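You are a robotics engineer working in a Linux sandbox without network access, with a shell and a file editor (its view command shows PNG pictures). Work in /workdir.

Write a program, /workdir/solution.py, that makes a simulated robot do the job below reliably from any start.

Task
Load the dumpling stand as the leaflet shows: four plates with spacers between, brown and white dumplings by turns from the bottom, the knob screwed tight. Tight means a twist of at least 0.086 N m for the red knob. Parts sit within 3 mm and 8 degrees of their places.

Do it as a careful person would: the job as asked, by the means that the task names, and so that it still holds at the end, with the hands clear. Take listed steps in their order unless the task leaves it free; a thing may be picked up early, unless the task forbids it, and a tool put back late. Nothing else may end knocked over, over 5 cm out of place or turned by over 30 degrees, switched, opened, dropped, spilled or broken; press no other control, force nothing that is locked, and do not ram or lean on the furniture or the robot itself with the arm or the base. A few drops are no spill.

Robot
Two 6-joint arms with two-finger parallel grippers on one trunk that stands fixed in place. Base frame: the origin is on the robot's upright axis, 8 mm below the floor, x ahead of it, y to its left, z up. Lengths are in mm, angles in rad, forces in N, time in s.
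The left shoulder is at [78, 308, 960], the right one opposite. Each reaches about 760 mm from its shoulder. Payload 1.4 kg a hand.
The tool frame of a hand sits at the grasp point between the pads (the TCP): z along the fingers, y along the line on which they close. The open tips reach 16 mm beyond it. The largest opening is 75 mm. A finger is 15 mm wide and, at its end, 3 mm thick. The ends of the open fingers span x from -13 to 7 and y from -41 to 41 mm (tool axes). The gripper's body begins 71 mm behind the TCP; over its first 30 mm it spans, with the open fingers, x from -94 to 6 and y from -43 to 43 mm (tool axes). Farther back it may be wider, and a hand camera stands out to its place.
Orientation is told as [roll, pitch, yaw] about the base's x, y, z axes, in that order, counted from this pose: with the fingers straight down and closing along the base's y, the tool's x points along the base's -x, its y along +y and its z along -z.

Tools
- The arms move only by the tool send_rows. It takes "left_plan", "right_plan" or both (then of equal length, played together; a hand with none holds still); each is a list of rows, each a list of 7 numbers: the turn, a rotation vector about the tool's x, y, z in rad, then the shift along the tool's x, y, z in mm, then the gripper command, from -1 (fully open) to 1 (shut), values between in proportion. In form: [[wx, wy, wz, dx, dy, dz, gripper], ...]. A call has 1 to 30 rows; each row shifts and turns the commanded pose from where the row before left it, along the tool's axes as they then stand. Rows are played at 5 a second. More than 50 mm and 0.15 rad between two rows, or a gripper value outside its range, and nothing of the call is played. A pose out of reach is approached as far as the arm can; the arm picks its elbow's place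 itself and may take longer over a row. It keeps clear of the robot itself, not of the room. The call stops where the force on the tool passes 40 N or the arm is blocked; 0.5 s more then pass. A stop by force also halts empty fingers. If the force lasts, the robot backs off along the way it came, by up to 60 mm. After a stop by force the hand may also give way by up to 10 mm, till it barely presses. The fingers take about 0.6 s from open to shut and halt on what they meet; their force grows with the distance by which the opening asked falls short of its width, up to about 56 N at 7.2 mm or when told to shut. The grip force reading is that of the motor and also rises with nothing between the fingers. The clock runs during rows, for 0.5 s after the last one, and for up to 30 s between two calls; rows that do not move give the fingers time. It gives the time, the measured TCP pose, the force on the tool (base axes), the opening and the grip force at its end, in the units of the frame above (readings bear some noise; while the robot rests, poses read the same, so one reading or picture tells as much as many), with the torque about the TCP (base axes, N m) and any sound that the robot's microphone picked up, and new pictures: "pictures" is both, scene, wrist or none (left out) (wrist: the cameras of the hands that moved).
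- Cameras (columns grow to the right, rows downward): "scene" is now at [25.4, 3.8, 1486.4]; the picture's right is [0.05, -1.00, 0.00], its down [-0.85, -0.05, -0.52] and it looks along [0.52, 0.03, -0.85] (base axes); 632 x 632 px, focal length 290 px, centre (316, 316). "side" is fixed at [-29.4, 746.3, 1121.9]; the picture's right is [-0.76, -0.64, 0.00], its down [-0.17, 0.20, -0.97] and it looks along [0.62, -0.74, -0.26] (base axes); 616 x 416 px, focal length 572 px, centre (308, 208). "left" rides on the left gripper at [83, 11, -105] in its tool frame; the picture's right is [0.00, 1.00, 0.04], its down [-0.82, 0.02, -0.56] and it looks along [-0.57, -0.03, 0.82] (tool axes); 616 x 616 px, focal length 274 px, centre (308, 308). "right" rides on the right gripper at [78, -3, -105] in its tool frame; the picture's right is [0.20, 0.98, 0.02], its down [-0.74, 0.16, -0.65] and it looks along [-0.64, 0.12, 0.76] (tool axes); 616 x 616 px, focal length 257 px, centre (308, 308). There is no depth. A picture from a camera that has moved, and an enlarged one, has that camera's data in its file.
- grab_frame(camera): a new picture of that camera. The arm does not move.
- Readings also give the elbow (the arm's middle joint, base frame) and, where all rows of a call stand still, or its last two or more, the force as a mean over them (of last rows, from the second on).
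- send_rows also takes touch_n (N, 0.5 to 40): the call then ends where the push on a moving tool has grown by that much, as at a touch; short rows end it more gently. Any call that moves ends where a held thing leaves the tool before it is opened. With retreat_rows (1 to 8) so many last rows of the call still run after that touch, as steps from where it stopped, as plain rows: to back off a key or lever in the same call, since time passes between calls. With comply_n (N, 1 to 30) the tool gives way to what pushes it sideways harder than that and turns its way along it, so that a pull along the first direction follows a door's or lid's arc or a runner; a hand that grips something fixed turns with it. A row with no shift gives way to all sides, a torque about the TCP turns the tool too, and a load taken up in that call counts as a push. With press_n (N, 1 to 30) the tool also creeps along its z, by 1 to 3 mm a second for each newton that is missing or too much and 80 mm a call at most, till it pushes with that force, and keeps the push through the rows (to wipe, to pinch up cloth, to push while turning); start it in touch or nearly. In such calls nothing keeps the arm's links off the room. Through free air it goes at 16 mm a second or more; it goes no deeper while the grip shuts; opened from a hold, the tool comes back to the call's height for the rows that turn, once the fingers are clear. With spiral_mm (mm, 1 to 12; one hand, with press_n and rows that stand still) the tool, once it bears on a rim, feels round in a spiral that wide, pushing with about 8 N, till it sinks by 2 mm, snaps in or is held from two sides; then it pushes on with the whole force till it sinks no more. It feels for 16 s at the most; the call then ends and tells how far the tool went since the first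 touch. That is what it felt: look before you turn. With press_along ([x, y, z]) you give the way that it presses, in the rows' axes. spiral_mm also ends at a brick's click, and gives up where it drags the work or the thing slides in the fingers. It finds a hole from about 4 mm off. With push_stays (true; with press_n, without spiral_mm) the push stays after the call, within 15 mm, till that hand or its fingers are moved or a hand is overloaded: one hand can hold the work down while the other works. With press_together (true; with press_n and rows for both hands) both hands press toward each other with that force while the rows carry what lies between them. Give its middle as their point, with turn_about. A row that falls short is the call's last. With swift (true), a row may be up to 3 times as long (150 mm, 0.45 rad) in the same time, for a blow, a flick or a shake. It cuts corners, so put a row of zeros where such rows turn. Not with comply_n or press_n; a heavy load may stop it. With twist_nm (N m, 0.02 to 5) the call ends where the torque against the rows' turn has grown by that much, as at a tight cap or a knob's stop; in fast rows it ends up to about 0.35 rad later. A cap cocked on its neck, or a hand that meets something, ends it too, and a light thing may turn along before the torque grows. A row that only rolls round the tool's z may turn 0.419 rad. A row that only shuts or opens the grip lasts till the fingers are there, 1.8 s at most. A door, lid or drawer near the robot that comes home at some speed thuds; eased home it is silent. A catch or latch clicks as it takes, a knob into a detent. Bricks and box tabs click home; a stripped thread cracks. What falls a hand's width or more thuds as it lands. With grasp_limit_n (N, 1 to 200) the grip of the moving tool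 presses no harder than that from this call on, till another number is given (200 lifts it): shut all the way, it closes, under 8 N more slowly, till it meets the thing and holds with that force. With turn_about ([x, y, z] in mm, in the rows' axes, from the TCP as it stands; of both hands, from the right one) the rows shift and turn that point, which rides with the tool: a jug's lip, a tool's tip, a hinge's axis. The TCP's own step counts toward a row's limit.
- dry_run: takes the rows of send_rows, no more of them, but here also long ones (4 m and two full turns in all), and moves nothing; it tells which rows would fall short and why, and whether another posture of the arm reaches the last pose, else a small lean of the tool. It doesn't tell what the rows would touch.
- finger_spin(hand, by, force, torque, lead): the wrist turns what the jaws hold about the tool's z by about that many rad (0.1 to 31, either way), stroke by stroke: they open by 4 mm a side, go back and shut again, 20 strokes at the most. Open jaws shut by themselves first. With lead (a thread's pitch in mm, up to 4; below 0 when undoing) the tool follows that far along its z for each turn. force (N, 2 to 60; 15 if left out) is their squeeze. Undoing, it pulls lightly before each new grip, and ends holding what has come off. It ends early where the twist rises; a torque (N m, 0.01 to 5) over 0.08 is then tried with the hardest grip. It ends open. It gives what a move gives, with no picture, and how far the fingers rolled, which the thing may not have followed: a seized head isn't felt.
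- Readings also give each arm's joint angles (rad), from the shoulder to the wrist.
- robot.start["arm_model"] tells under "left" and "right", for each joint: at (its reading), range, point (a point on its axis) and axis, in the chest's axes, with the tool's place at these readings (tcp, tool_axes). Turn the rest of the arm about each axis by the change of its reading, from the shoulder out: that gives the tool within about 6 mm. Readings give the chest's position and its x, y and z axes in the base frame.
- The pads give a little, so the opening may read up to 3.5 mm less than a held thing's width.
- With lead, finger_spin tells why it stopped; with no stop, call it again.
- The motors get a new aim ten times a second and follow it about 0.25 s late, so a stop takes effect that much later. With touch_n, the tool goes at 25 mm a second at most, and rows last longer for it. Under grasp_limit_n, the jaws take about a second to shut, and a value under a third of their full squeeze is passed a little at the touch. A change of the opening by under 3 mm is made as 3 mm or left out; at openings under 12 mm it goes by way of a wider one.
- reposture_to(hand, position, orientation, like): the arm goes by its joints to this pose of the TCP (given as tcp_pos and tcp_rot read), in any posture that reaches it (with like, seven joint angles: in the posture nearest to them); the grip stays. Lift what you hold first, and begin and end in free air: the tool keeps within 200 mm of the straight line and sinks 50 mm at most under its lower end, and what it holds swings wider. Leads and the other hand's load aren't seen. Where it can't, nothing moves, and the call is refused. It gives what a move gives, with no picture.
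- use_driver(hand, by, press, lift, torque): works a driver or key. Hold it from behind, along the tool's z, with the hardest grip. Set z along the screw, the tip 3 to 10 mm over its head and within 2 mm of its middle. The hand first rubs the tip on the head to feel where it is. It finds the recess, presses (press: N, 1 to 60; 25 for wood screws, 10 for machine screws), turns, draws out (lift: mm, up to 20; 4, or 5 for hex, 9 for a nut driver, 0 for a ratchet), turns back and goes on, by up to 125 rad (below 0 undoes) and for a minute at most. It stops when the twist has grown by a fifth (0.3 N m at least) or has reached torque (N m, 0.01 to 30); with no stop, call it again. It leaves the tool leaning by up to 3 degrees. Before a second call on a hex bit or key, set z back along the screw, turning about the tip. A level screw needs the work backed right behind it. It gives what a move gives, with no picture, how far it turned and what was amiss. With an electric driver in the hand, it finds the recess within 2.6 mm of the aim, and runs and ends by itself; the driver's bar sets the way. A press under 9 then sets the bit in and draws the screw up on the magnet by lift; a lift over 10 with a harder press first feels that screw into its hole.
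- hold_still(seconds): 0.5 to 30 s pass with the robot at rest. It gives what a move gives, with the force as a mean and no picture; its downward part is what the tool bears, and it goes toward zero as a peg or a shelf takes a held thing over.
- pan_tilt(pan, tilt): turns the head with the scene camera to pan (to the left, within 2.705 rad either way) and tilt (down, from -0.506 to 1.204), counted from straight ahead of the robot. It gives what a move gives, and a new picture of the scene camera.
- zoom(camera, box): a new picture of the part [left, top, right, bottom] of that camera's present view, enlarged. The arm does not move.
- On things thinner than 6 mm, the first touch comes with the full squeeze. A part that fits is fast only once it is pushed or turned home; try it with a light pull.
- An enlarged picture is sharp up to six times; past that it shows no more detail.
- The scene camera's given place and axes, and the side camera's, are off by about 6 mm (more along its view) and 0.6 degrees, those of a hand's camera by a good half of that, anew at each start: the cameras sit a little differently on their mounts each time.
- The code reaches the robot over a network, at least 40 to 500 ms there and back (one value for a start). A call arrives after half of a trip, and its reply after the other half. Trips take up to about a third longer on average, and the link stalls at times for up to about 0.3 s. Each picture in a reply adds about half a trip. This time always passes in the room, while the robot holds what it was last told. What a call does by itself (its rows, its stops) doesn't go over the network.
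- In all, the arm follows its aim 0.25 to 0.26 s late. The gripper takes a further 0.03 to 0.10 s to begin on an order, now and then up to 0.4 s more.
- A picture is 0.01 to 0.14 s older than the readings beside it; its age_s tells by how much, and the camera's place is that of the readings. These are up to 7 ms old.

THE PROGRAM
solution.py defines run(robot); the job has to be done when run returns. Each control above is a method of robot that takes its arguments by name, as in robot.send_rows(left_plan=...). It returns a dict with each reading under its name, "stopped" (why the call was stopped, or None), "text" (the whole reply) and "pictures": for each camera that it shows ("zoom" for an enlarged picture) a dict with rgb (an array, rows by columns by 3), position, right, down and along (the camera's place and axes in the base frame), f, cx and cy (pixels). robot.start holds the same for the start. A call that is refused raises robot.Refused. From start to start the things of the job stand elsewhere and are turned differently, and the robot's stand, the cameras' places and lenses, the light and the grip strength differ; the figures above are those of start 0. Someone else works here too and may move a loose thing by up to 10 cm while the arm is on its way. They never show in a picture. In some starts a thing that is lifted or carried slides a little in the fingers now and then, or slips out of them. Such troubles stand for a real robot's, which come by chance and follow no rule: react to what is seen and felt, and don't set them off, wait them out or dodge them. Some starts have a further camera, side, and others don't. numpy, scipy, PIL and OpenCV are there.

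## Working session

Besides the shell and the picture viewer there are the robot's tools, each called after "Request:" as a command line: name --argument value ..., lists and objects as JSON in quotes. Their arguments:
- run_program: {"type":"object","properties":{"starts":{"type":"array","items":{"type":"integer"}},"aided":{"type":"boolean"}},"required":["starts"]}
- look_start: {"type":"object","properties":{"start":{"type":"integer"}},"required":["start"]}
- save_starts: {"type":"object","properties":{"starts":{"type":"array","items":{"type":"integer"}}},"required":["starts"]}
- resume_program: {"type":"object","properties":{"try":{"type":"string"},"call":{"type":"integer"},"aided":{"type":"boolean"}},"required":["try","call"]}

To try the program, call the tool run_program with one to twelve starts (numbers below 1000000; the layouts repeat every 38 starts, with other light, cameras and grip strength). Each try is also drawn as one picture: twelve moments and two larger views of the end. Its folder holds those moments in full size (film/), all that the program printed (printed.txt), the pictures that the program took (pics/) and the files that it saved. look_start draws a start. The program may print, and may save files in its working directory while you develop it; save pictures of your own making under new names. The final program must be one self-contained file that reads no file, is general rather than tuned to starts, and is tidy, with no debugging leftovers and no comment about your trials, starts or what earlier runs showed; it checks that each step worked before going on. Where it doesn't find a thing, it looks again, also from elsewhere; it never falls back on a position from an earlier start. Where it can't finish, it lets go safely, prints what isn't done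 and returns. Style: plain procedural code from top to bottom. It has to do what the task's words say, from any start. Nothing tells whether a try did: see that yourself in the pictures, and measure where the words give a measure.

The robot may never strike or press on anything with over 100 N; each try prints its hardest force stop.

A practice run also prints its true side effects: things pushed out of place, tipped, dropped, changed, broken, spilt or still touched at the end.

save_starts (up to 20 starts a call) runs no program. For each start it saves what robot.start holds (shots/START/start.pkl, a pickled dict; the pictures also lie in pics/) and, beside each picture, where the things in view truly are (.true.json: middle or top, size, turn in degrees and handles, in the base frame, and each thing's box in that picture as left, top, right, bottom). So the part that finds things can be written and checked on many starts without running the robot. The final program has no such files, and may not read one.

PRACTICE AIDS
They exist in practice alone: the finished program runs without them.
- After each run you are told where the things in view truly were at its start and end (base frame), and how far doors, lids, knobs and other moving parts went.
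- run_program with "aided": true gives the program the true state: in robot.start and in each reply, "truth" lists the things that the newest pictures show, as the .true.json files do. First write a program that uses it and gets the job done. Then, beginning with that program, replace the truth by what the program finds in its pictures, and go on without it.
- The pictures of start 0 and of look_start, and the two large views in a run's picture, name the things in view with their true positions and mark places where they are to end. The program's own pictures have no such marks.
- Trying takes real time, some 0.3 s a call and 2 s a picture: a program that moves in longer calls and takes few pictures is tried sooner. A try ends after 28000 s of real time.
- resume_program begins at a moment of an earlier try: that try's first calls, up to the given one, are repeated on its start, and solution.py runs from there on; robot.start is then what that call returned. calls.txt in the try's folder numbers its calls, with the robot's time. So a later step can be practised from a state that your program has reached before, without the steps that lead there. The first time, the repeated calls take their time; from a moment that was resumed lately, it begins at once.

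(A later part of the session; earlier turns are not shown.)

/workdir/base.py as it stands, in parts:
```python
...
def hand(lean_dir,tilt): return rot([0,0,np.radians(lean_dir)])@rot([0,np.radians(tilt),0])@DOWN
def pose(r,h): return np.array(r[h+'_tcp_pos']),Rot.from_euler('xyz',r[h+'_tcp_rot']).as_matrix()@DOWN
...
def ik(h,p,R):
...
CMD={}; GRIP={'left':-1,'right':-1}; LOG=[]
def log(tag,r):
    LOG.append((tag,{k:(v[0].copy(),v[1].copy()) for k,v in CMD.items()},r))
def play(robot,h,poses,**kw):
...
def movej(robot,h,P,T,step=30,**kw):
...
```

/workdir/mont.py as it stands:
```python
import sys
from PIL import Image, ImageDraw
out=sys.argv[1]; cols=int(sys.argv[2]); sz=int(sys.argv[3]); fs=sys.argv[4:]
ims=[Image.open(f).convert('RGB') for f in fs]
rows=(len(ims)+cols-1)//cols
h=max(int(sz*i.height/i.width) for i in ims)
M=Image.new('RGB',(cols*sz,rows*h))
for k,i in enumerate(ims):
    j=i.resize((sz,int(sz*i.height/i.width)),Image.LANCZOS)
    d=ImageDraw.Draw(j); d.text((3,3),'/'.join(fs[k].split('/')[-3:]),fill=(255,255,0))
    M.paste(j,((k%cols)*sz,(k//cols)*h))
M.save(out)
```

Request:
run_program --starts '[0,4,8,13]' --aided true

```text
start 0: the program ran to its end; ended at 236 s after 99 calls; force stops 0; side effects: none; picture: runs/004_start0/film.png
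truly, at the start (base frame, mm): stand foot middle [646.0, -34.0, 850.0], turned 178.0 degrees; steamer plate middle [676.0, 138.0, 767.0], turned -137.0 degrees; brown dumpling middle [570.0, -389.0, 777.0], turned -153.0 degrees; brown dumpling middle [514.0, -378.0, 777.0], turned 159.0 degrees; brown dumpling middle [438.0, -342.0, 777.0], turned 162.0 degrees; black spacer middle [520.0, 57.0, 766.0], turned 19.0 degrees; steamer plate middle [721.0, 285.0, 767.0], turned 97.0 degrees; white dumpling middle [597.0, -245.0, 777.0], turned -151.0 degrees; white dumpling middle [527.0, -228.0, 777.0], turned -138.0 degrees; white dumpling middle [478.0, -204.0, 777.0], turned -9.0 degrees; black spacer middle [495.0, 7.0, 766.0], turned -2.0 degrees; steamer plate middle [520.0, 166.0, 767.0], turned 74.0 degrees; brown dumpling middle [586.0, -299.0, 777.0], turned -153.0 degrees; brown dumpling middle [522.0, -306.0, 777.0], turned -134.0 degrees; brown dumpling middle [463.0, -268.0, 777.0], turned 32.0 degrees; black spacer middle [501.0, -55.0, 766.0], turned 27.0 degrees
truly, at the end (base frame, mm): stand foot middle [646.0, -34.0, 850.0], turned 178.0 degrees; steamer plate middle [676.0, 138.0, 767.0], turned -137.0 degrees; brown dumpling middle [570.0, -389.0, 777.0], turned -153.0 degrees; brown dumpling middle [514.0, -378.0, 777.0], turned 159.0 degrees; brown dumpling middle [438.0, -342.0, 777.0], turned 162.0 degrees; black spacer middle [520.0, 57.0, 766.0], turned 19.0 degrees; steamer plate middle [721.0, 285.0, 767.0], turned 97.0 degrees; white dumpling middle [597.0, -245.0, 777.0], turned -151.0 degrees; white dumpling middle [527.0, -228.0, 777.0], turned -138.0 degrees; white dumpling middle [478.0, -204.0, 777.0], turned -9.0 degrees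; black spacer middle [495.0, 7.0, 766.0], turned -2.0 degrees; steamer plate middle [520.0, 166.0, 767.0], turned 74.0 degrees; brown dumpling middle [586.0, -299.0, 777.0], turned -153.0 degrees; brown dumpling middle [522.0, -306.0, 777.0], turned -134.0 degrees; brown dumpling middle [463.0, -268.0, 777.0], turned 32.0 degrees; black spacer middle [501.0, -55.0, 766.0], turned 27.0 degrees
9   6.7] F=[-1.0, -1.1, -0.2]
right t=136.4 dp=[ 2.17  3.53 -2.27] dr=[ 0.39 -0.19  0.98] dq=[  7.    8.1  -4.6  -5.5   6.8 -10.1] F=[0.9, 0.5, 0.2]
right t=145.2 dp=[ 0.96 -1.05 -4.82] dr=[-0.64  0.52 -0.65] dq=[-0.6 11.9 -1.6  1.8 -8.8  8.7] F=[0.4, -0.1, -0.2]
right t=148.7 dp=[ 1.77  2.23 -3.12] dr=[-0.6  -0.03  0.  ] dq=[  7.1  13.1  -9.   -5.1 -10.5   9.6] F=[0.7, 1.2, -0.4]
right t=158.0 dp=[-0.    2.66 -2.33] dr=[0.3  0.89 0.7 ] dq=[ 5.3 10.  -5.2  7.2  8.8 -7. ] F=[1.1, 0.4, 0.6]
right t=164.4 dp=[-2.18 -3.06 -1.88] dr=[-0.12  0.67 -0.64] dq=[-1.1 -6.8 10.1  7.3 -5.4  8.8] F=[-1.7, -0.8, -0.3]
right t=168.7 dp=[ 2.61  4.14 -2.44] dr=[ 0.46 -0.05  0.7 ] dq=[  3.9  11.7  -4.5 -10.    9.6  -3.2] F=[1.1, 0.2, -0.1]
right t=172.8 dp=[-1.23  0.22  1.27] dr=[ 0.36 -0.11  0.11] dq=[-1.7 -8.7  7.8 -3.3  7.4 -1. ] F=[-1.3, 0.0, -0.7]
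right t=176.5 dp=[2.37 2.2  2.35] dr=[ 1.24 -0.38  0.1 ] dq=[ -5.3 -10.6  -5.9 -10.3  15.1 -14.3] F=[0.9, 0.5, 1.3]
right t=180.2 dp=[-3.79  0.26 -8.14] dr=[-0.86  1.78 -0.12] dq=[ 6.6 17.8  3.7 16.3 -5.7  6.5] F=[-0.4, -0.4, 0.0]
right t=182.9 dp=[1.37 0.93 3.33] dr=[-0.34 -0.65  0.38] dq=[ 5.9 -6.  -5.2  0.2 -8.9 -2.7] F=[0.2, 0.4, 1.3]
right t=186.2 dp=[-0.84  1.61 -2.32] dr=[ 0.03  1.16 -0.17] dq=[  8.2  14.2 -13.5  20.4  -7.7   6.5] F=[0.3, -0.1, 0.7]
right t=190.9 dp=[-0.35 -2.97 -1.01] dr=[ 0.29 -0.09 -0.78] dq=[ -4.1  -8.1  14.8 -10.1  -5.3   8. ] F=[-1.0, -0.5, -0.6]
right t=194.9 dp=[-0.51  4.66  0.91] dr=[ 0.17 -0.5   0.43] dq=[10.9 -9.3  9.3 -9.   1.6  4.5] F=[-2.5, 0.2, -1.9]
right t=198.8 dp=[-1.1   0.23 -0.59] dr=[0.36 0.18 0.16] dq=[-0.6 -7.  11.3 -7.9  8.8 -2.4] F=[-0.5, -1.7, -1.5]
right t=203.2 dp=[ 0.24  1.95 -2.87] dr=[-0.16  0.48 -0.39] dq=[  8.9  11.4  -4.3   6.4 -11.1  12.7] F=[0.5, 0.1, 0.2]
right t=207.4 dp=[-1.35 -1.26  0.43] dr=[-0.16 -0.45 -0.23] dq=[  2.7 -10.7  13.7  -6.7  -9.6   2.6] F=[-0.6, -2.1, -0.4]
right t=212.0 dp=[-0.78  2.37  3.16] dr=[-0.29 -0.34 -0.21] dq=[ 7.2 -4.2 -4.   0.9 -8.7  7.1] F=[-3.7, -1.5, -1.5]
right t=215.5 dp=[ 0.53  1.13 -4.84] dr=[-0.5   0.97  0.28] dq=[ -0.9  18.1 -13.8  14.    3.2  -3.1] F=[2.2, 1.3, 0.4]
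right t=220.0 dp=[-0.49  1.08  1.93] dr=[-0.14 -0.78 -0.02] dq=[  5.8 -11.8  10.4 -11.3  -7.8   6.3] F=[-1.1, -0.2, -0.6]
right t=227.9 dp=[-0.57  3.44 -1.93] dr=[0.58 0.53 0.74] dq=[ 4.2  5.  -1.9  5.1 10.9 -8.1] F=[0.7, 0.2, 0.1]
right t=231.6 dp=[ 3.14 -0.91 -3.06] dr=[-0.35 -0.06  0.13] dq=[-1.8 11.8 -5.2 -6.6 -6.  -5.3] F=[2.4, 0.0, 0.6]
real 192.9369821548462

start 4: the program ran to its end; ended at 212 s after 96 calls; force stops 0; side effects: none; picture: runs/004_start4/film.png
truly, at the start (base frame, mm): stand foot middle [517.0, -38.0, 841.0], turned -88.0 degrees; steamer plate middle [588.0, 99.0, 760.0], turned -69.0 degrees; brown dumpling middle [487.0, -393.0, 770.0], turned -87.0 degrees; brown dumpling middle [423.0, -403.0, 770.0], turned -164.0 degrees; brown dumpling middle [369.0, -387.0, 770.0], turned -63.0 degrees; black spacer middle [412.0, 27.0, 759.0], turned 0.0 degrees; steamer plate middle [627.0, 254.0, 760.0], turned 6.0 degrees; white dumpling middle [498.0, -256.0, 770.0], turned 72.0 degrees; white dumpling middle [443.0, -242.0, 770.0], turned -16.0 degrees; white dumpling middle [364.0, -246.0, 770.0], turned -124.0 degrees; black spacer middle [408.0, -45.0, 759.0], turned -162.0 degrees; steamer plate middle [426.0, 148.0, 760.0], turned -53.0 degrees; brown dumpling middle [498.0, -339.0, 770.0], turned 143.0 degrees; brown dumpling middle [446.0, -326.0, 770.0], turned -45.0 degrees; brown dumpling middle [381.0, -322.0, 770.0], turned 32.0 degrees; black spacer middle [392.0, -99.0, 759.0], turned -22.0 degrees
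truly, at the end (base frame, mm): stand foot middle [517.0, -38.0, 841.0], turned -88.0 degrees; steamer plate middle [588.0, 99.0, 760.0], turned -69.0 degrees; brown dumpling middle [487.0, -393.0, 770.0], turned -87.0 degrees; brown dumpling middle [423.0, -403.0, 770.0], turned -164.0 degrees; brown dumpling middle [369.0, -387.0, 770.0], turned -63.0 degrees; black spacer middle [412.0, 27.0, 759.0], turned 0.0 degrees; steamer plate middle [627.0, 254.0, 760.0], turned 6.0 degrees; white dumpling middle [498.0, -256.0, 770.0], turned 72.0 degrees; white dumpling middle [443.0, -242.0, 770.0], turned -16.0 degrees; white dumpling middle [364.0, -246.0, 770.0], turned -124.0 degrees; black spacer middle [408.0, -45.0, 759.0], turned -162.0 degrees; steamer plate middle [426.0, 148.0, 760.0], turned -53.0 degrees; brown dumpling middle [498.0, -339.0, 770.0], turned 143.0 degrees; brown dumpling middle [446.0, -326.0, 770.0], turned -45.0 degrees; brown dumpling middle [381.0, -322.0, 770.0], turned 32.0 degrees; black spacer middle [392.0, -99.0, 759.0], turned -22.0 degrees
9]
right t=121.5 dp=[ 0.01 -0.88 -2.96] dr=[-0.31  0.48  0.29] dq=[-2.9  6.9  0.8  3.8  4.  -4.9] F=[1.6, 0.6, 0.4]
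right t=124.8 dp=[ 0.5  -2.28  1.55] dr=[ 0.22 -0.31 -0.57] dq=[ -2.4 -12.6  15.  -11.7  -4.6   4.5] F=[-2.3, -2.2, -1.2]
right t=127.2 dp=[-0.06 -2.35 -0.42] dr=[-0.17 -0.41 -0.61] dq=[  0.  -22.   37.7 -22.  -10.4   6. ] F=[-2.6, -2.5, -2.0]
right t=134.3 dp=[-0.12  3.66 -1.63] dr=[0.35 0.79 0.94] dq=[ 6.3  5.8 -3.1  4.8 11.6 -9.4] F=[1.4, 0.0, 1.0]
right t=140.3 dp=[-1.88 -4.06 -2.98] dr=[-0.58  0.53 -0.62] dq=[-1.7 -6.9 11.   8.4 -9.9  4.8] F=[-1.6, -1.2, 0.0]
right t=145.4 dp=[-0.87  2.56  1.87] dr=[-0.23 -0.53 -0.18] dq=[  8.2 -12.7  11.6  -9.2  -6.1   9.2] F=[-1.3, -0.3, -0.4]
right t=148.6 dp=[ 0.66  0.64 -2.74] dr=[-0.09  0.72  0.18] dq=[-0.2 14.1 -8.5  5.5  4.6 -2.6] F=[1.4, -0.3, 1.0]
right t=152.5 dp=[-1.09  1.62 -0.73] dr=[ 0.41 -0.21  0.22] dq=[  2.7  -8.8  15.5 -10.8   6.2  -1.9] F=[-1.6, -1.0, -1.3]
right t=155.9 dp=[0.1  2.6  4.25] dr=[ 0.83  0.06 -0.11] dq=[  1.6  -6.7 -13.5  13.6  12.7  -1. ] F=[0.5, -0.1, 1.1]
right t=159.4 dp=[-0.63  2.16 -3.04] dr=[-0.61  0.43 -0.02] dq=[ 10.5  11.8  -3.1   5.5 -10.4   8. ] F=[1.9, 1.5, -0.2]
right t=165.8 dp=[-0.89  1.58  2.32] dr=[-0.23 -0.68 -0.33] dq=[  7.  -13.2  10.9  -8.3  -4.9  12. ] F=[-1.7, 0.7, -1.4]
right t=172.3 dp=[-0.99  1.73 -1.07] dr=[0.11 0.8  0.37] dq=[ 2.5 10.5 -9.4 11.8  7.7 -4.2] F=[1.8, -0.2, 0.0]
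right t=175.3 dp=[-0.19  1.51 -1.32] dr=[ 0.01  0.55 -0.32] dq=[ 6.9  7.1 -5.5 11.5 -7.1  8.2] F=[1.2, 0.0, 0.9]
right t=179.8 dp=[-1.36 -0.87 -0.61] dr=[ 0.23 -0.12 -0.64] dq=[ 2.8 -8.1 11.  -3.6 -7.5  9.3] F=[-1.4, -0.7, -0.9]
right t=183.4 dp=[-1.65  1.86  0.11] dr=[-0.47 -0.36  0.74] dq=[ 10.9 -11.2  13.4  -7.7  -7.7  -5. ] F=[-1.0, 0.4, -1.5]
right t=187.1 dp=[-2.04  1.63 -0.49] dr=[ 0.2   0.08 -0.04] dq=[ 6.2 -2.1  1.2  5.   1.1  8.8] F=[-0.2, -1.0, -0.3]
right t=191.1 dp=[ 0.71  1.75 -0.47] dr=[-0.09  0.51 -0.36] dq=[  8.6  11.9 -11.6  12.7  -8.4  10.9] F=[1.4, 1.4, 0.6]
right t=194.0 dp=[-1.13  1.38  3.28] dr=[-0.53 -0.5   0.06] dq=[  5.  -17.   14.2  -7.3  -6.7   3.6] F=[-1.6, 1.0, -1.3]
right t=198.8 dp=[ 0.61  0.64 -3.27] dr=[-0.32  0.93 -0.06] dq=[ -2.   17.1 -12.8  11.    5.7   0.2] F=[2.3, 2.6, 0.7]
right t=203.1 dp=[-0.97  0.57  3.16] dr=[-0.44 -0.38 -0.39] dq=[  6.5  -8.4  -3.9   3.1 -11.8   9.2] F=[-1.6, -0.3, 0.3]
right t=206.3 dp=[-0.04  1.13 -2.94] dr=[-0.66  0.63  0.18] dq=[  2.   13.3 -10.5  12.   -1.4  -3.3] F=[1.1, 0.9, 0.6]
real 179.2750265598297

start 8: the program ran to its end; ended at 241 s after 98 calls; force stops 0; side effects: none; picture: runs/004_start8/film.png
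truly, at the start (base frame, mm): stand foot middle [533.0, 107.0, 837.0], turned -74.0 degrees; steamer plate middle [581.0, 285.0, 753.0], turned 60.0 degrees; brown dumpling middle [621.0, -251.0, 764.0], turned 122.0 degrees; brown dumpling middle [557.0, -235.0, 764.0], turned -126.0 degrees; brown dumpling middle [498.0, -233.0, 764.0], turned 122.0 degrees; black spacer middle [456.0, 146.0, 752.0], turned 19.0 degrees; steamer plate middle [559.0, 435.0, 753.0], turned 51.0 degrees; white dumpling middle [622.0, -98.0, 764.0], turned 36.0 degrees; white dumpling middle [549.0, -113.0, 764.0], turned 83.0 degrees; white dumpling middle [492.0, -104.0, 764.0], turned -102.0 degrees; black spacer middle [446.0, 107.0, 752.0], turned -59.0 degrees; steamer plate middle [434.0, 261.0, 753.0], turned -134.0 degrees; brown dumpling middle [626.0, -167.0, 764.0], turned 54.0 degrees; brown dumpling middle [541.0, -180.0, 764.0], turned 112.0 degrees; brown dumpling middle [492.0, -168.0, 764.0], turned -64.0 degrees; black spacer middle [458.0, 37.0, 752.0], turned -3.0 degrees
truly, at the end (base frame, mm): stand foot middle [533.0, 107.0, 837.0], turned -74.0 degrees; steamer plate middle [581.0, 285.0, 753.0], turned 60.0 degrees; brown dumpling middle [621.0, -251.0, 764.0], turned 122.0 degrees; brown dumpling middle [557.0, -235.0, 764.0], turned -126.0 degrees; brown dumpling middle [498.0, -233.0, 764.0], turned 122.0 degrees; black spacer middle [456.0, 146.0, 752.0], turned 19.0 degrees; steamer plate middle [559.0, 435.0, 753.0], turned 51.0 degrees; white dumpling middle [622.0, -98.0, 764.0], turned 36.0 degrees; white dumpling middle [549.0, -113.0, 764.0], turned 83.0 degrees; white dumpling middle [492.0, -104.0, 764.0], turned -102.0 degrees; black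 spacer middle [446.0, 107.0, 752.0], turned -59.0 degrees; steamer plate middle [434.0, 261.0, 753.0], turned -134.0 degrees; brown dumpling middle [626.0, -167.0, 764.0], turned 54.0 degrees; brown dumpling middle [541.0, -180.0, 764.0], turned 112.0 degrees; brown dumpling middle [492.0, -168.0, 764.0], turned -64.0 degrees; black spacer middle [458.0, 37.0, 752.0], turned -3.0 degrees
4.6] F=[-2.0, -0.6, -0.3]
right t=139.2 dp=[ 0.36  0.83 -3.27] dr=[-0.04  0.77  0.16] dq=[-0.5 16.4 -8.4  3.4  3.3 -2.2] F=[2.0, -0.3, 0.2]
right t=142.1 dp=[ 1.03 -3.43  0.69] dr=[-0.19 -0.63  0.14] dq=[ -6.8 -10.3  11.3 -10.9  -6.8  -8.1] F=[-2.5, -0.8, -1.4]
right t=146.2 dp=[ 1.16  4.51 -2.02] dr=[0.58 0.62 0.48] dq=[ 8.1 12.3 -9.8 10.3  7.   6.8] F=[2.0, -0.1, -0.1]
right t=151.0 dp=[-1.52 -3.37 -0.81] dr=[-0.31  0.36 -0.58] dq=[-3.6 -6.6  5.9  8.9 -5.4  2.1] F=[-0.2, -0.4, -0.6]
right t=154.9 dp=[-1.15  1.56  0.41] dr=[-0.17 -0.78  0.46] dq=[  6.3 -15.6  20.3 -16.1  -3.3  -2.7] F=[-1.3, 0.0, -0.1]
right t=158.6 dp=[-2.88 -2.37 -2.69] dr=[0.11 0.84 0.27] dq=[-5.6 -6.2 14.6 -1.6 11.2 -6.2] F=[-0.7, -0.7, -1.2]
right t=162.7 dp=[ 0.32  1.45 -3.07] dr=[-0.37  0.87 -0.31] dq=[  9.4  16.6  -8.1   9.7 -11.8   9.5] F=[1.1, 0.3, -0.3]
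right t=166.0 dp=[0.61 1.38 2.48] dr=[-0.59 -0.47 -0.23] dq=[  6.3  -8.5   3.6  -5.4 -10.   10. ] F=[-2.9, 0.8, -0.6]
right t=171.3 dp=[ 1.04 -1.16 -3.37] dr=[-0.22  0.93  0.23] dq=[-6.4 17.  -9.7  8.5 10.3 -8.5] F=[2.0, 0.6, 0.8]
right t=176.1 dp=[-0.77  0.77  1.26] dr=[-0.25 -0.52 -0.19] dq=[  7.6 -10.2   9.2  -8.8 -10.    6.4] F=[-0.7, -0.2, -1.0]
right t=179.8 dp=[-0.65 -0.77 -4.44] dr=[-0.6   0.98  0.21] dq=[-1.8 14.  -8.4 14.9  4.5 -2.7] F=[1.6, 0.8, 0.8]
right t=184.5 dp=[-1.29 -0.82  1.23] dr=[-0.23 -0.49 -0.2 ] dq=[  3.  -11.5  12.9  -5.9  -6.8   5.2] F=[-2.6, 0.0, -0.8]
right t=192.4 dp=[-0.21  3.14 -3.73] dr=[0.56 0.85 0.81] dq=[  3.1  12.7  -2.8   1.6  12.3 -10. ] F=[2.4, 1.0, 0.0]
right t=196.1 dp=[-0.56 -2.91 -2.36] dr=[-0.4  -0.22 -0.03] dq=[ -3.5  -7.   18.5 -13.2  -7.8  -3. ] F=[-0.8, 0.0, -0.3]
right t=205.1 dp=[ 0.14 -2.57  0.65] dr=[-0.45 -0.06 -0.61] dq=[-4.3 -6.7  5.2 -3.2 -8.4 10. ] F=[-0.4, -0.3, -0.1]
right t=209.8 dp=[ 1.31  3.39 -1.73] dr=[0.62 0.64 0.12] dq=[ 7.8 14.9 -9.8  6.9  6.4  7. ] F=[1.5, 0.0, 0.7]
right t=213.0 dp=[-0.42 -0.4   1.72] dr=[ 0.5  -0.66 -0.1 ] dq=[ -5.1 -12.8  10.7  -8.4  10.4  -4.7] F=[-1.9, 1.0, -1.2]
right t=218.1 dp=[ 0.66 -0.25 -2.56] dr=[0.24 0.63 0.44] dq=[ -0.6  14.5 -12.5   8.7   6.   -9.3] F=[1.6, 0.4, 0.1]
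right t=221.9 dp=[ 0.04 -0.51  1.85] dr=[ 0.15 -0.54 -0.73] dq=[-4.  -7.9  4.6 -4.6  3.   9.7] F=[-2.0, -0.1, -1.1]
right t=226.1 dp=[-0.45 -2.83  1.25] dr=[-0.36 -0.25 -0.64] dq=[-5.4 -6.6  6.  -4.5 -5.9  5.7] F=[-1.9, -0.5, -0.9]
right t=232.4 dp=[ 3.79 -2.19 -5.2 ] dr=[-0.79  0.22 -0.57] dq=[-4.8 12.8 -4.6  3.4 -9.7 -1.2] F=[1.5, 0.8, -0.1]
real 194.4268035888672

start 13: the program ran to its end; ended at 229 s after 98 calls; force stops 0; side effects: none; picture: runs/004_start13/film.png
truly, at the start (base frame, mm): stand foot middle [565.0, -111.0, 843.0], turned -9.0 degrees; steamer plate middle [630.0, 83.0, 760.0], turned 122.0 degrees; brown dumpling middle [554.0, -428.0, 771.0], turned -126.0 degrees; brown dumpling middle [491.0, -422.0, 771.0], turned -16.0 degrees; brown dumpling middle [431.0, -437.0, 771.0], turned -147.0 degrees; black spacer middle [475.0, -42.0, 759.0], turned -178.0 degrees; steamer plate middle [663.0, 227.0, 760.0], turned 122.0 degrees; white dumpling middle [563.0, -304.0, 771.0], turned -29.0 degrees; white dumpling middle [497.0, -304.0, 771.0], turned -124.0 degrees; white dumpling middle [419.0, -303.0, 771.0], turned 17.0 degrees; black spacer middle [467.0, -74.0, 759.0], turned 134.0 degrees; steamer plate middle [471.0, 86.0, 760.0], turned -12.0 degrees; brown dumpling middle [554.0, -364.0, 771.0], turned 136.0 degrees; brown dumpling middle [495.0, -361.0, 771.0], turned 26.0 degrees; brown dumpling middle [431.0, -349.0, 771.0], turned 160.0 degrees; black spacer middle [454.0, -134.0, 759.0], turned -58.0 degrees
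truly, at the end (base frame, mm): stand foot middle [565.0, -111.0, 843.0], turned -9.0 degrees; steamer plate middle [630.0, 83.0, 760.0], turned 122.0 degrees; brown dumpling middle [554.0, -428.0, 771.0], turned -126.0 degrees; brown dumpling middle [491.0, -422.0, 771.0], turned -16.0 degrees; brown dumpling middle [431.0, -437.0, 771.0], turned -147.0 degrees; black spacer middle [475.0, -42.0, 759.0], turned -178.0 degrees; steamer plate middle [663.0, 227.0, 760.0], turned 122.0 degrees; white dumpling middle [563.0, -304.0, 771.0], turned -29.0 degrees; white dumpling middle [497.0, -304.0, 771.0], turned -124.0 degrees; white dumpling middle [419.0, -303.0, 771.0], turned 17.0 degrees; black spacer middle [467.0, -74.0, 759.0], turned 134.0 degrees; steamer plate middle [471.0, 86.0, 760.0], turned -12.0 degrees; brown dumpling middle [554.0, -364.0, 771.0], turned 136.0 degrees; brown dumpling middle [495.0, -361.0, 771.0], turned 26.0 degrees; brown dumpling middle [431.0, -349.0, 771.0], turned 160.0 degrees; black spacer middle [454.0, -134.0, 759.0], turned -58.0 degrees
0.5]
right t=138.6 dp=[ 3.9   2.79 -2.2 ] dr=[0.41 0.48 0.02] dq=[  8.2  19.5 -16.8   3.7   6.2   9.3] F=[1.0, -1.4, 0.4]
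right t=142.9 dp=[ 1.18 -0.29 -1.44] dr=[-0.11  0.7   0.41] dq=[  3.9  14.6 -15.3  12.9  -5.1  -7.2] F=[0.5, -2.0, 0.2]
right t=147.7 dp=[-0.26 -1.28 -1.26] dr=[ 0.33 -0.02  0.05] dq=[-6.8 -6.5 13.6 -8.6  9.3 -3.2] F=[-1.3, -0.9, -0.9]
right t=151.2 dp=[ 1.89 -5.08  1.95] dr=[ 0.04 -0.17 -0.76] dq=[-10.  -12.1  11.6  -4.7  -3.1   2.6] F=[0.1, -1.2, 0.5]
right t=153.7 dp=[ 5.87  0.25 -0.82] dr=[ 0.05 -0.47 -0.61] dq=[ -6.3  13.5 -13.   -6.1  -6.4   1.4] F=[1.8, 0.8, 0.3]
right t=161.0 dp=[ 1.74  1.66 -2.53] dr=[0.24 0.51 0.46] dq=[ 2.1 12.  -6.8  0.9  7.3 -4.5] F=[2.0, 0.1, -0.5]
right t=167.2 dp=[-2.04 -4.76 -1.98] dr=[-0.4   0.55 -0.55] dq=[ -4.5 -11.2  12.7   9.7  -3.4   2.6] F=[-0.9, -1.4, -1.9]
right t=172.3 dp=[ 2.33 -1.45  4.54] dr=[ 0.26 -0.64 -0.77] dq=[ -3.9 -10.5   3.1  -5.1  -4.8  11. ] F=[-1.1, -1.5, -0.3]
right t=178.0 dp=[ 0.76  1.84 -1.24] dr=[0.08 0.54 0.63] dq=[  2.9  12.5 -11.6   7.9   6.9  -6.6] F=[2.1, 1.6, 2.1]
right t=182.0 dp=[-0.9  -2.48  0.87] dr=[0.49 0.08 0.17] dq=[-9.3 -8.2  7.  -2.9 12.2 -9.3] F=[-2.0, -0.8, -1.5]
right t=185.5 dp=[ 0.6  -1.    1.95] dr=[ 0.69  0.15 -0.12] dq=[ -8.6  -7.5  -2.2  -1.9  10.6 -13.5] F=[-0.2, -0.3, 0.2]
right t=189.0 dp=[ 0.93 -0.34 -6.34] dr=[-0.68  0.6  -0.23] dq=[ 2.  10.2 11.1 -4.6 -8.4  3.1] F=[-0.2, 0.3, -1.0]
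right t=192.4 dp=[2.37 0.03 5.53] dr=[-0.09 -0.76  0.19] dq=[ -0.5  -6.7 -12.1   5.3  -4.6  -3.2] F=[-0.5, 0.5, -0.2]
right t=195.5 dp=[ 1.47  1.31 -0.42] dr=[-0.    0.74 -0.4 ] dq=[  6.8  15.2 -18.7  18.8  -9.8   9.3] F=[1.5, 0.3, 0.0]
right t=200.1 dp=[ 0.55 -4.57 -0.81] dr=[ 0.06 -0.05 -0.59] dq=[-10.2  -7.3  10.4  -5.2   0.1   0.6] F=[-0.2, -0.9, -1.3]
right t=203.7 dp=[-0.04 -0.14  0.31] dr=[-0.18 -0.31  0.43] dq=[ 2.8 -5.   7.5 -7.4 -2.6 -5.3] F=[-2.8, 0.1, -1.3]
right t=207.0 dp=[-2.55 -2.27 -0.19] dr=[0.36 0.32 0.36] dq=[ -4.5 -18.5  22.2 -11.7  12.5 -10.2] F=[-0.7, -1.3, -1.3]
right t=211.2 dp=[2.42 0.75 0.23] dr=[-0.12  0.46 -0.3 ] dq=[  3.8  15.3 -20.2  14.5  -7.5   7.8] F=[1.7, 0.9, 0.6]
right t=215.5 dp=[ 1.1  -2.66  1.33] dr=[ 0.15 -0.06 -0.17] dq=[-8.5 -5.   3.5 -2.6  3.7 -4.2] F=[-2.2, -2.4, -0.8]
right t=219.8 dp=[-0.38  0.07  3.06] dr=[ 0.09 -0.2  -0.14] dq=[ 1.6 -3.  -4.9  4.7 -1.8  2.7] F=[-2.4, 0.2, -1.4]
right t=223.2 dp=[ 2.22 -1.27 -1.44] dr=[-0.29  0.56  0.28] dq=[ -7.   13.5 -16.1  13.3   7.3  -7.8] F=[2.1, 1.1, 0.7]
real 189.77183294296265
```

```bash
cd /workdir; ls runs; ls -la runs/*start4 | head; df -h .
```

```text
001_start0
003_start0
004_start0
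004_start13
004_start4
004_start8
total 58956
drwxr-xr-x 4 agent agent     4096 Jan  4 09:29 .
drwxr-xr-x 8 agent agent     4096 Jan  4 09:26 ..
-rw-r--r-- 1 agent agent     1940 Jan  1  1970 calls.txt
drwxr-xr-x 2 agent agent     4096 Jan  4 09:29 film
-rw-r--r-- 1 agent agent   960916 Jan  1  1970 film.png
-rw-r--r-- 1 agent agent 59369679 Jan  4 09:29 log.pkl
drwxr-xr-x 2 agent agent     4096 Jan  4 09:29 pics
-rw-r--r-- 1 agent agent     5157 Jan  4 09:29 printed.txt
-rw-r--r-- 1 agent agent     4676 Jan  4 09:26 solution.py
Filesystem      Size  Used Avail Use% Mounted on
/dev/vda        252G  1.8G   80G   3% /
```

```bash
cd /workdir; python3 mont.py pics/m.png 4 480 $(ls runs/004_start4/pics/*_left.png | sed -n '2,7p') $(ls runs/004_start4/pics/*_right.png | sed -n '2,7p')
```

```text
(no output)
```

View /workdir/pics/m.png

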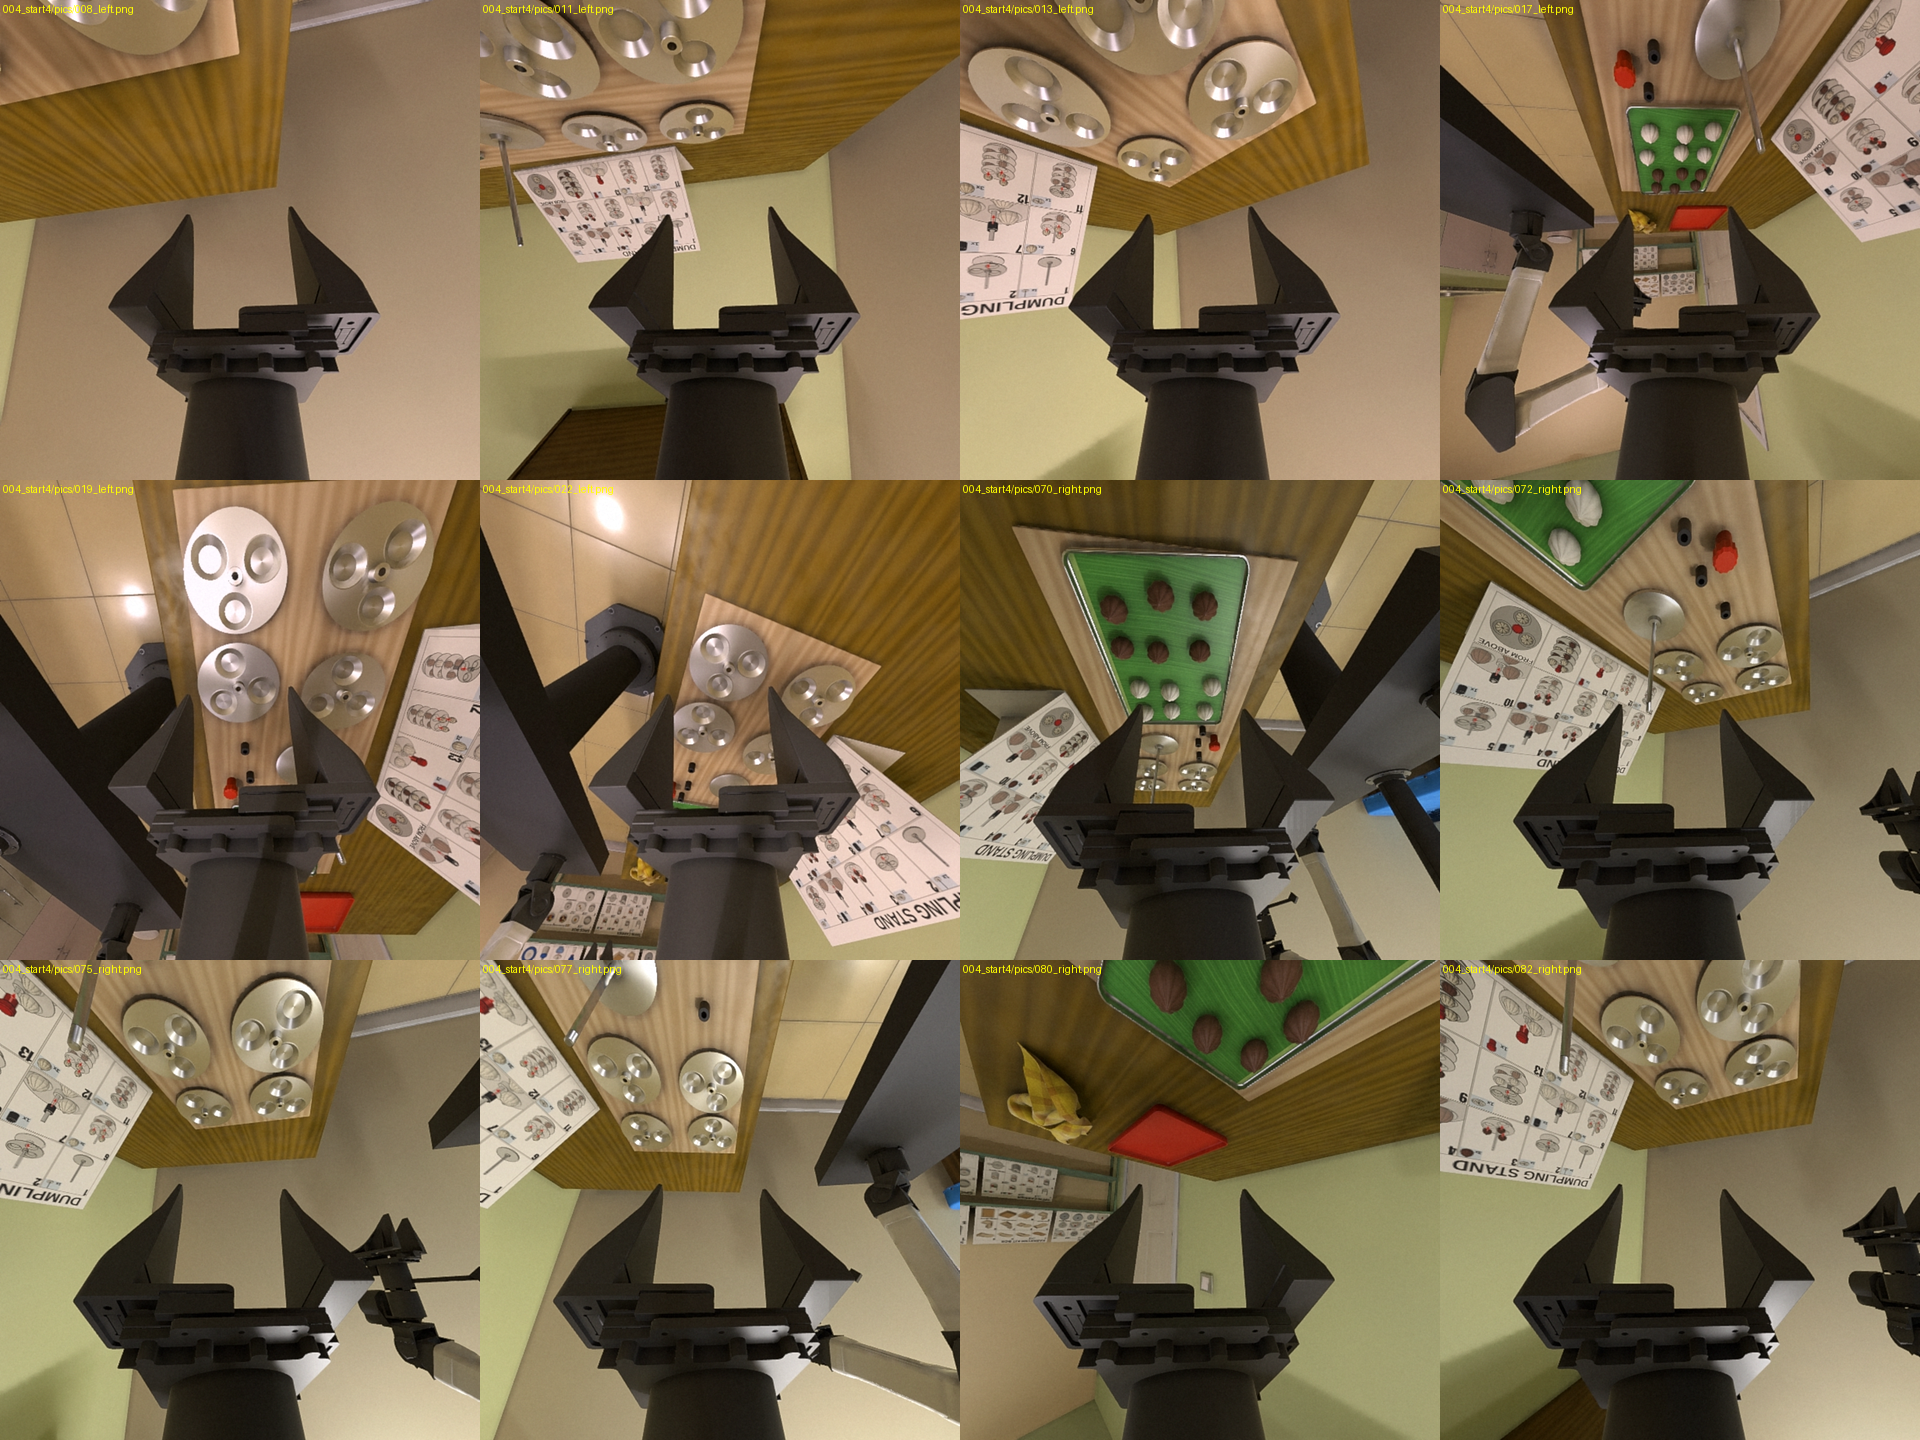

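```bash
cd /workdir; cat > ba1.py <<'EOF'
from base import *
import cv2,sys
from scipy.optimize import least_squares
L=pickle.load(open(f'runs/004_start{sys.argv[1]}/log.pkl','rb'))
print(L[8][2]['truth'][:1], list(L[8][2]))
sift=cv2.SIFT_create(contrastThreshold=0.02)
V=[]
for tag,c,r in L:
    if tag in SIDE or tag=='zoom':
        p=r['pictures'][tag]; g=cv2.cvtColor(p['rgb'],cv2.COLOR_RGB2GRAY)
        # rectify to the table plane and to a leaflet-like plane
        C=np.array([p['right'],p['down'],p['along']]); K=np.array([[p['f'],0,p['cx']-.5],[0,p['f'],p['cy']-.5],[0,0,1]])
        V.append(dict(tag=tag,p=p,g=g,r=r,C=C,K=K,cmd=c))
pickle.dump(V,open(f'V{sys.argv[1]}.pkl','wb'))
th=L[0][2]['truth']; zb=th[0]['foot_top_z'][0]
ims=[]
for v in V[:3]+V[4:8]+V[25:30]:
    A=np.array([[0,-1.5,850],[-1.5,0,450],[0,0,zb]])-np.outer(v['p']['position'],[0,0,1])
    H=v['K']@v['C']@A
    im=cv2.warpPerspective(v['p']['rgb'],H,(620,400),flags=cv2.WARP_INVERSE_MAP|cv2.INTER_LINEAR)
    for t in th: cv2.circle(im,(int((450-t['centre'][1])/1.5),int((850-t['centre'][0])/1.5)),int(t['size'][0]/3),(0,0,255),1)
    ims.append(im)
cv2.imwrite('pics/m.png',np.vstack([np.hstack(ims[i:i+3]) for i in range(0,12,3)])[...,::-1])
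EOF
python3 ba1.py 4
```

```text
[{'name': 'stand foot', 'centre': [517.0, -38.0, 841.0], 'size': [106.0, 104.0, 185.0], 'yaw': -88.0, 'tilt': 0, 'foot_top_z': [749.0, 933.0]}] ['stopped', 'text', 'time_s', 'left_tcp_pos', 'left_tcp_rot', 'left_ft_force', 'left_mean force', 'left_moment', 'left_finger_gap', 'left_gripper_force', 'left_joint angles', 'left_elbow', 'right_tcp_pos', 'right_tcp_rot', 'right_ft_force', 'right_mean force', 'right_moment', 'right_finger_gap', 'right_gripper_force', 'right_joint angles', 'right_elbow', "left joints allow a turn about the tool's z of", 'chest position', 'chest axes', 'head pan, tilt', 'truth', 'pictures']
```

View /workdir/pics/m.png

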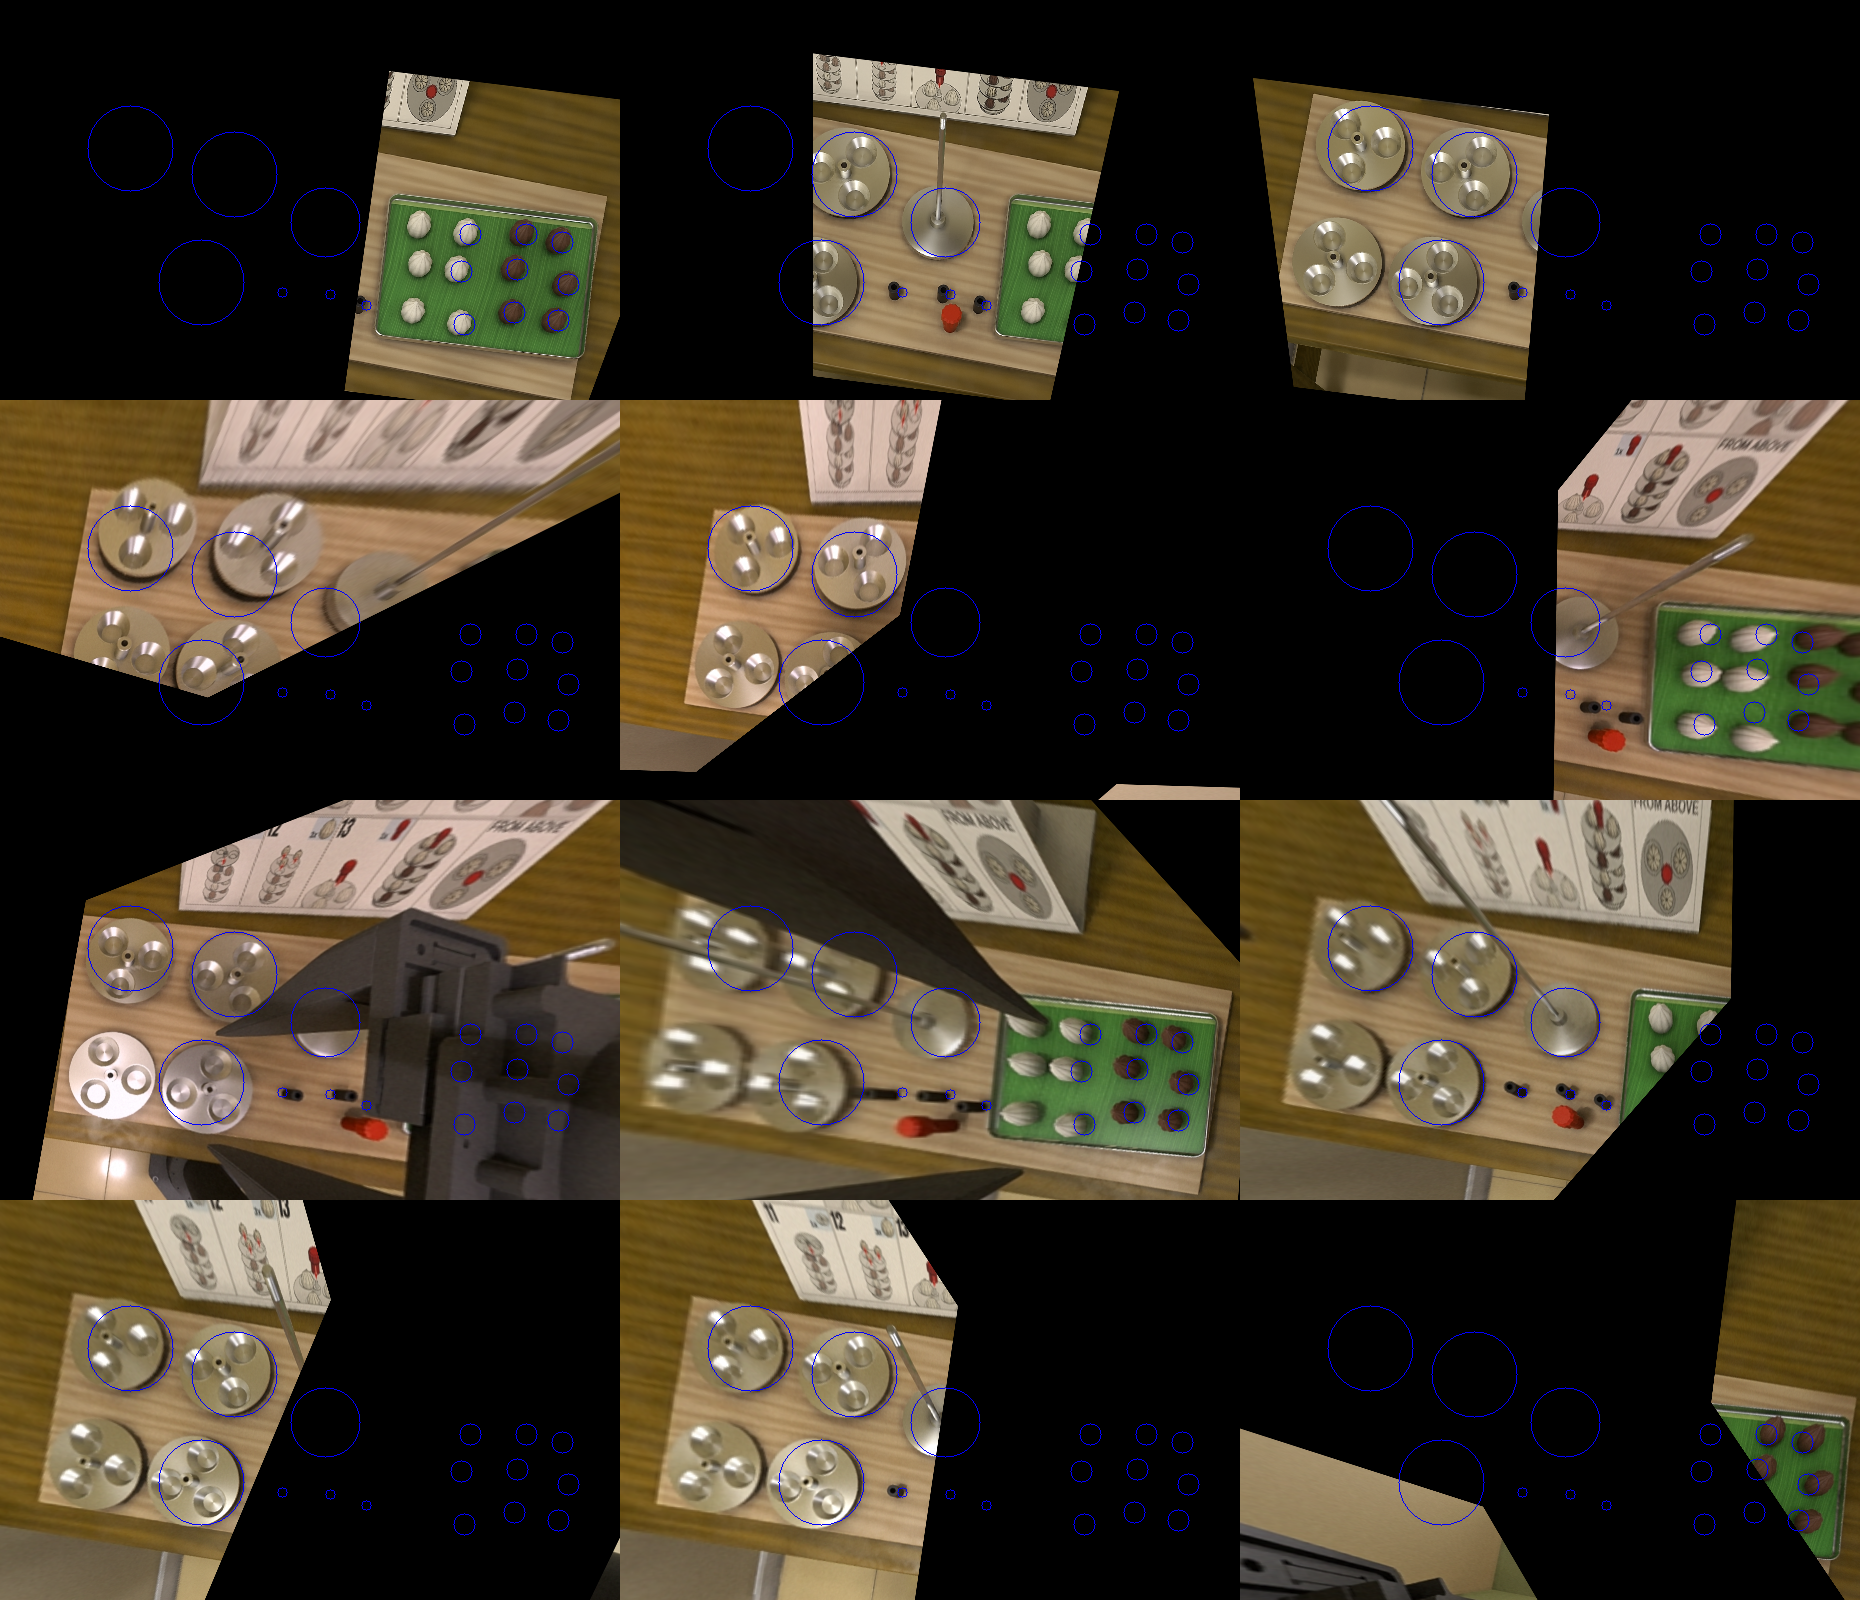

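```bash
cd /workdir; cat >> base.py <<'EOF'
PARK={'left':([230,470,1010],hand(40,-15)),'right':([230,-470,1010],hand(-40,-15))}
def proj(p,X):
    v=np.asarray(X)-p['position']; z=v@p['along']
    return np.stack([p['cx']+p['f']*(v@p['right'])/z,p['cy']+p['f']*(v@p['down'])/z],-1)
def zoom_at(robot,cam,pic,X,half):
    u,v=proj(pic,X); n=pic['rgb'].shape[0]
    u=np.clip(u,half,pic['rgb'].shape[1]-half); v=np.clip(v,half,n-half)
    return robot.zoom(camera=cam,box=[int(u-half),int(v-half),int(u+half),int(v+half)])
EOF
cat base.py > solution.py; cat >> solution.py <<'EOF'
def run(robot):
    s=robot.start; t=time.time()
    for h in SIDE: CMD[h]=pose(s,h)
    log('start',s)
    def shot(h,P,T,Z):
        movej(robot,h,P,T); r=play(robot,h,[CMD[h]]*2,pictures='wrist'); log(h,r)
        for X,half in Z: log('zoom'+h,zoom_at(robot,h,r['pictures'][h],X,half))
    movej(robot,'left',*PARK['left'])
    h='right'
    movej(robot,h,[420,-200,980],hand(60,-45))
    shot(h,[505,-55,985],hand(45,-55),[([517,-38,922],52)])
    movej(robot,h,[420,-130,960],hand(80,-50))
    shot(h,[385,-60,850],hand(85,-60),[([350,-62,765],70),([408,-45,759],52),([426,148,760],70)])
    movej(robot,h,[420,-130,960],hand(60,-40))
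    shot(h,[470,-110,850],hand(45,-55),[([517,-38,755],110),([517,-38,760],52)])
    movej(robot,h,[420,-200,960],hand(10,-40))
    shot(h,[440,-220,850],hand(20,-45),[([443,-242,770],52),([498,-256,770],52)])
    movej(robot,h,[420,-200,960],hand(10,-40))
    shot(h,[400,-60,880],hand(100,0),[([350,-62,765],52),([408,-45,759],52),([517,-38,755],100)])
    movej(robot,h,[330,-200,1010],hand(80,-52))
    h='left'
    movej(robot,h,[420,200,960],hand(-100,0))
    shot(h,[426,148,860],hand(-105,10),[([426,148,760],110),([426,148,765],52)])
    movej(robot,h,[420,200,960],hand(-100,0))
    shot(h,[430,140,850],hand(-70,-50),[([426,148,760],120),([426,148,765],52)])
    movej(robot,h,[420,200,990],hand(-60,-30))
    for g in (-1,.52):
      GRIP['left']=g
      for P,T in (([330,100,950],hand(0,0)),([330,100,950],hand(-90,0))):
        movej(robot,h,P,T); play(robot,h,[CMD[h]]*2)
        r=robot.grab_frame(camera='right'); log('grip',r); log('zoomgrip',zoom_at(robot,'right',r['pictures']['right'],[335,100,1010],90))
    pickle.dump(LOG,open('log.pkl','wb'))
EOF
python3 - <<'EOF'
import re
exec(open('/workdir/base.py').read())
src=open('/workdir/solution.py').read().split('def run')[1]
h='right'
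for l in src.split('\n'):
    if "h='left'" in l: h='left'
    for m in re.finditer(r'(\[[-\d,]+\]),(hand\([-\d,]+\))',l): print(h,m.group(0),round(ik(h,eval(m.group(1)),eval(m.group(2)))[1],2))
EOF
```

```text
right [420,-200,980],hand(60,-45) 0.84
right [505,-55,985],hand(45,-55) 1.24
right [420,-130,960],hand(80,-50) 0.75
right [385,-60,850],hand(85,-60) 0.64
right [420,-130,960],hand(60,-40) 0.94
right [470,-110,850],hand(45,-55) 0.81
right [420,-200,960],hand(10,-40) 0.98
right [440,-220,850],hand(20,-45) 0.67
right [420,-200,960],hand(10,-40) 0.98
right [400,-60,880],hand(100,0) 0.38
right [330,-200,1010],hand(80,-52) 0.42
left [420,200,960],hand(-100,0) 0.21
left [426,148,860],hand(-105,10) 0.48
left [420,200,960],hand(-100,0) 0.21
left [430,140,850],hand(-70,-50) 0.82
left [420,200,990],hand(-60,-30) 0.54
left [330,100,950],hand(0,0) 0.26
left [330,100,950],hand(-90,0) 0.27
```

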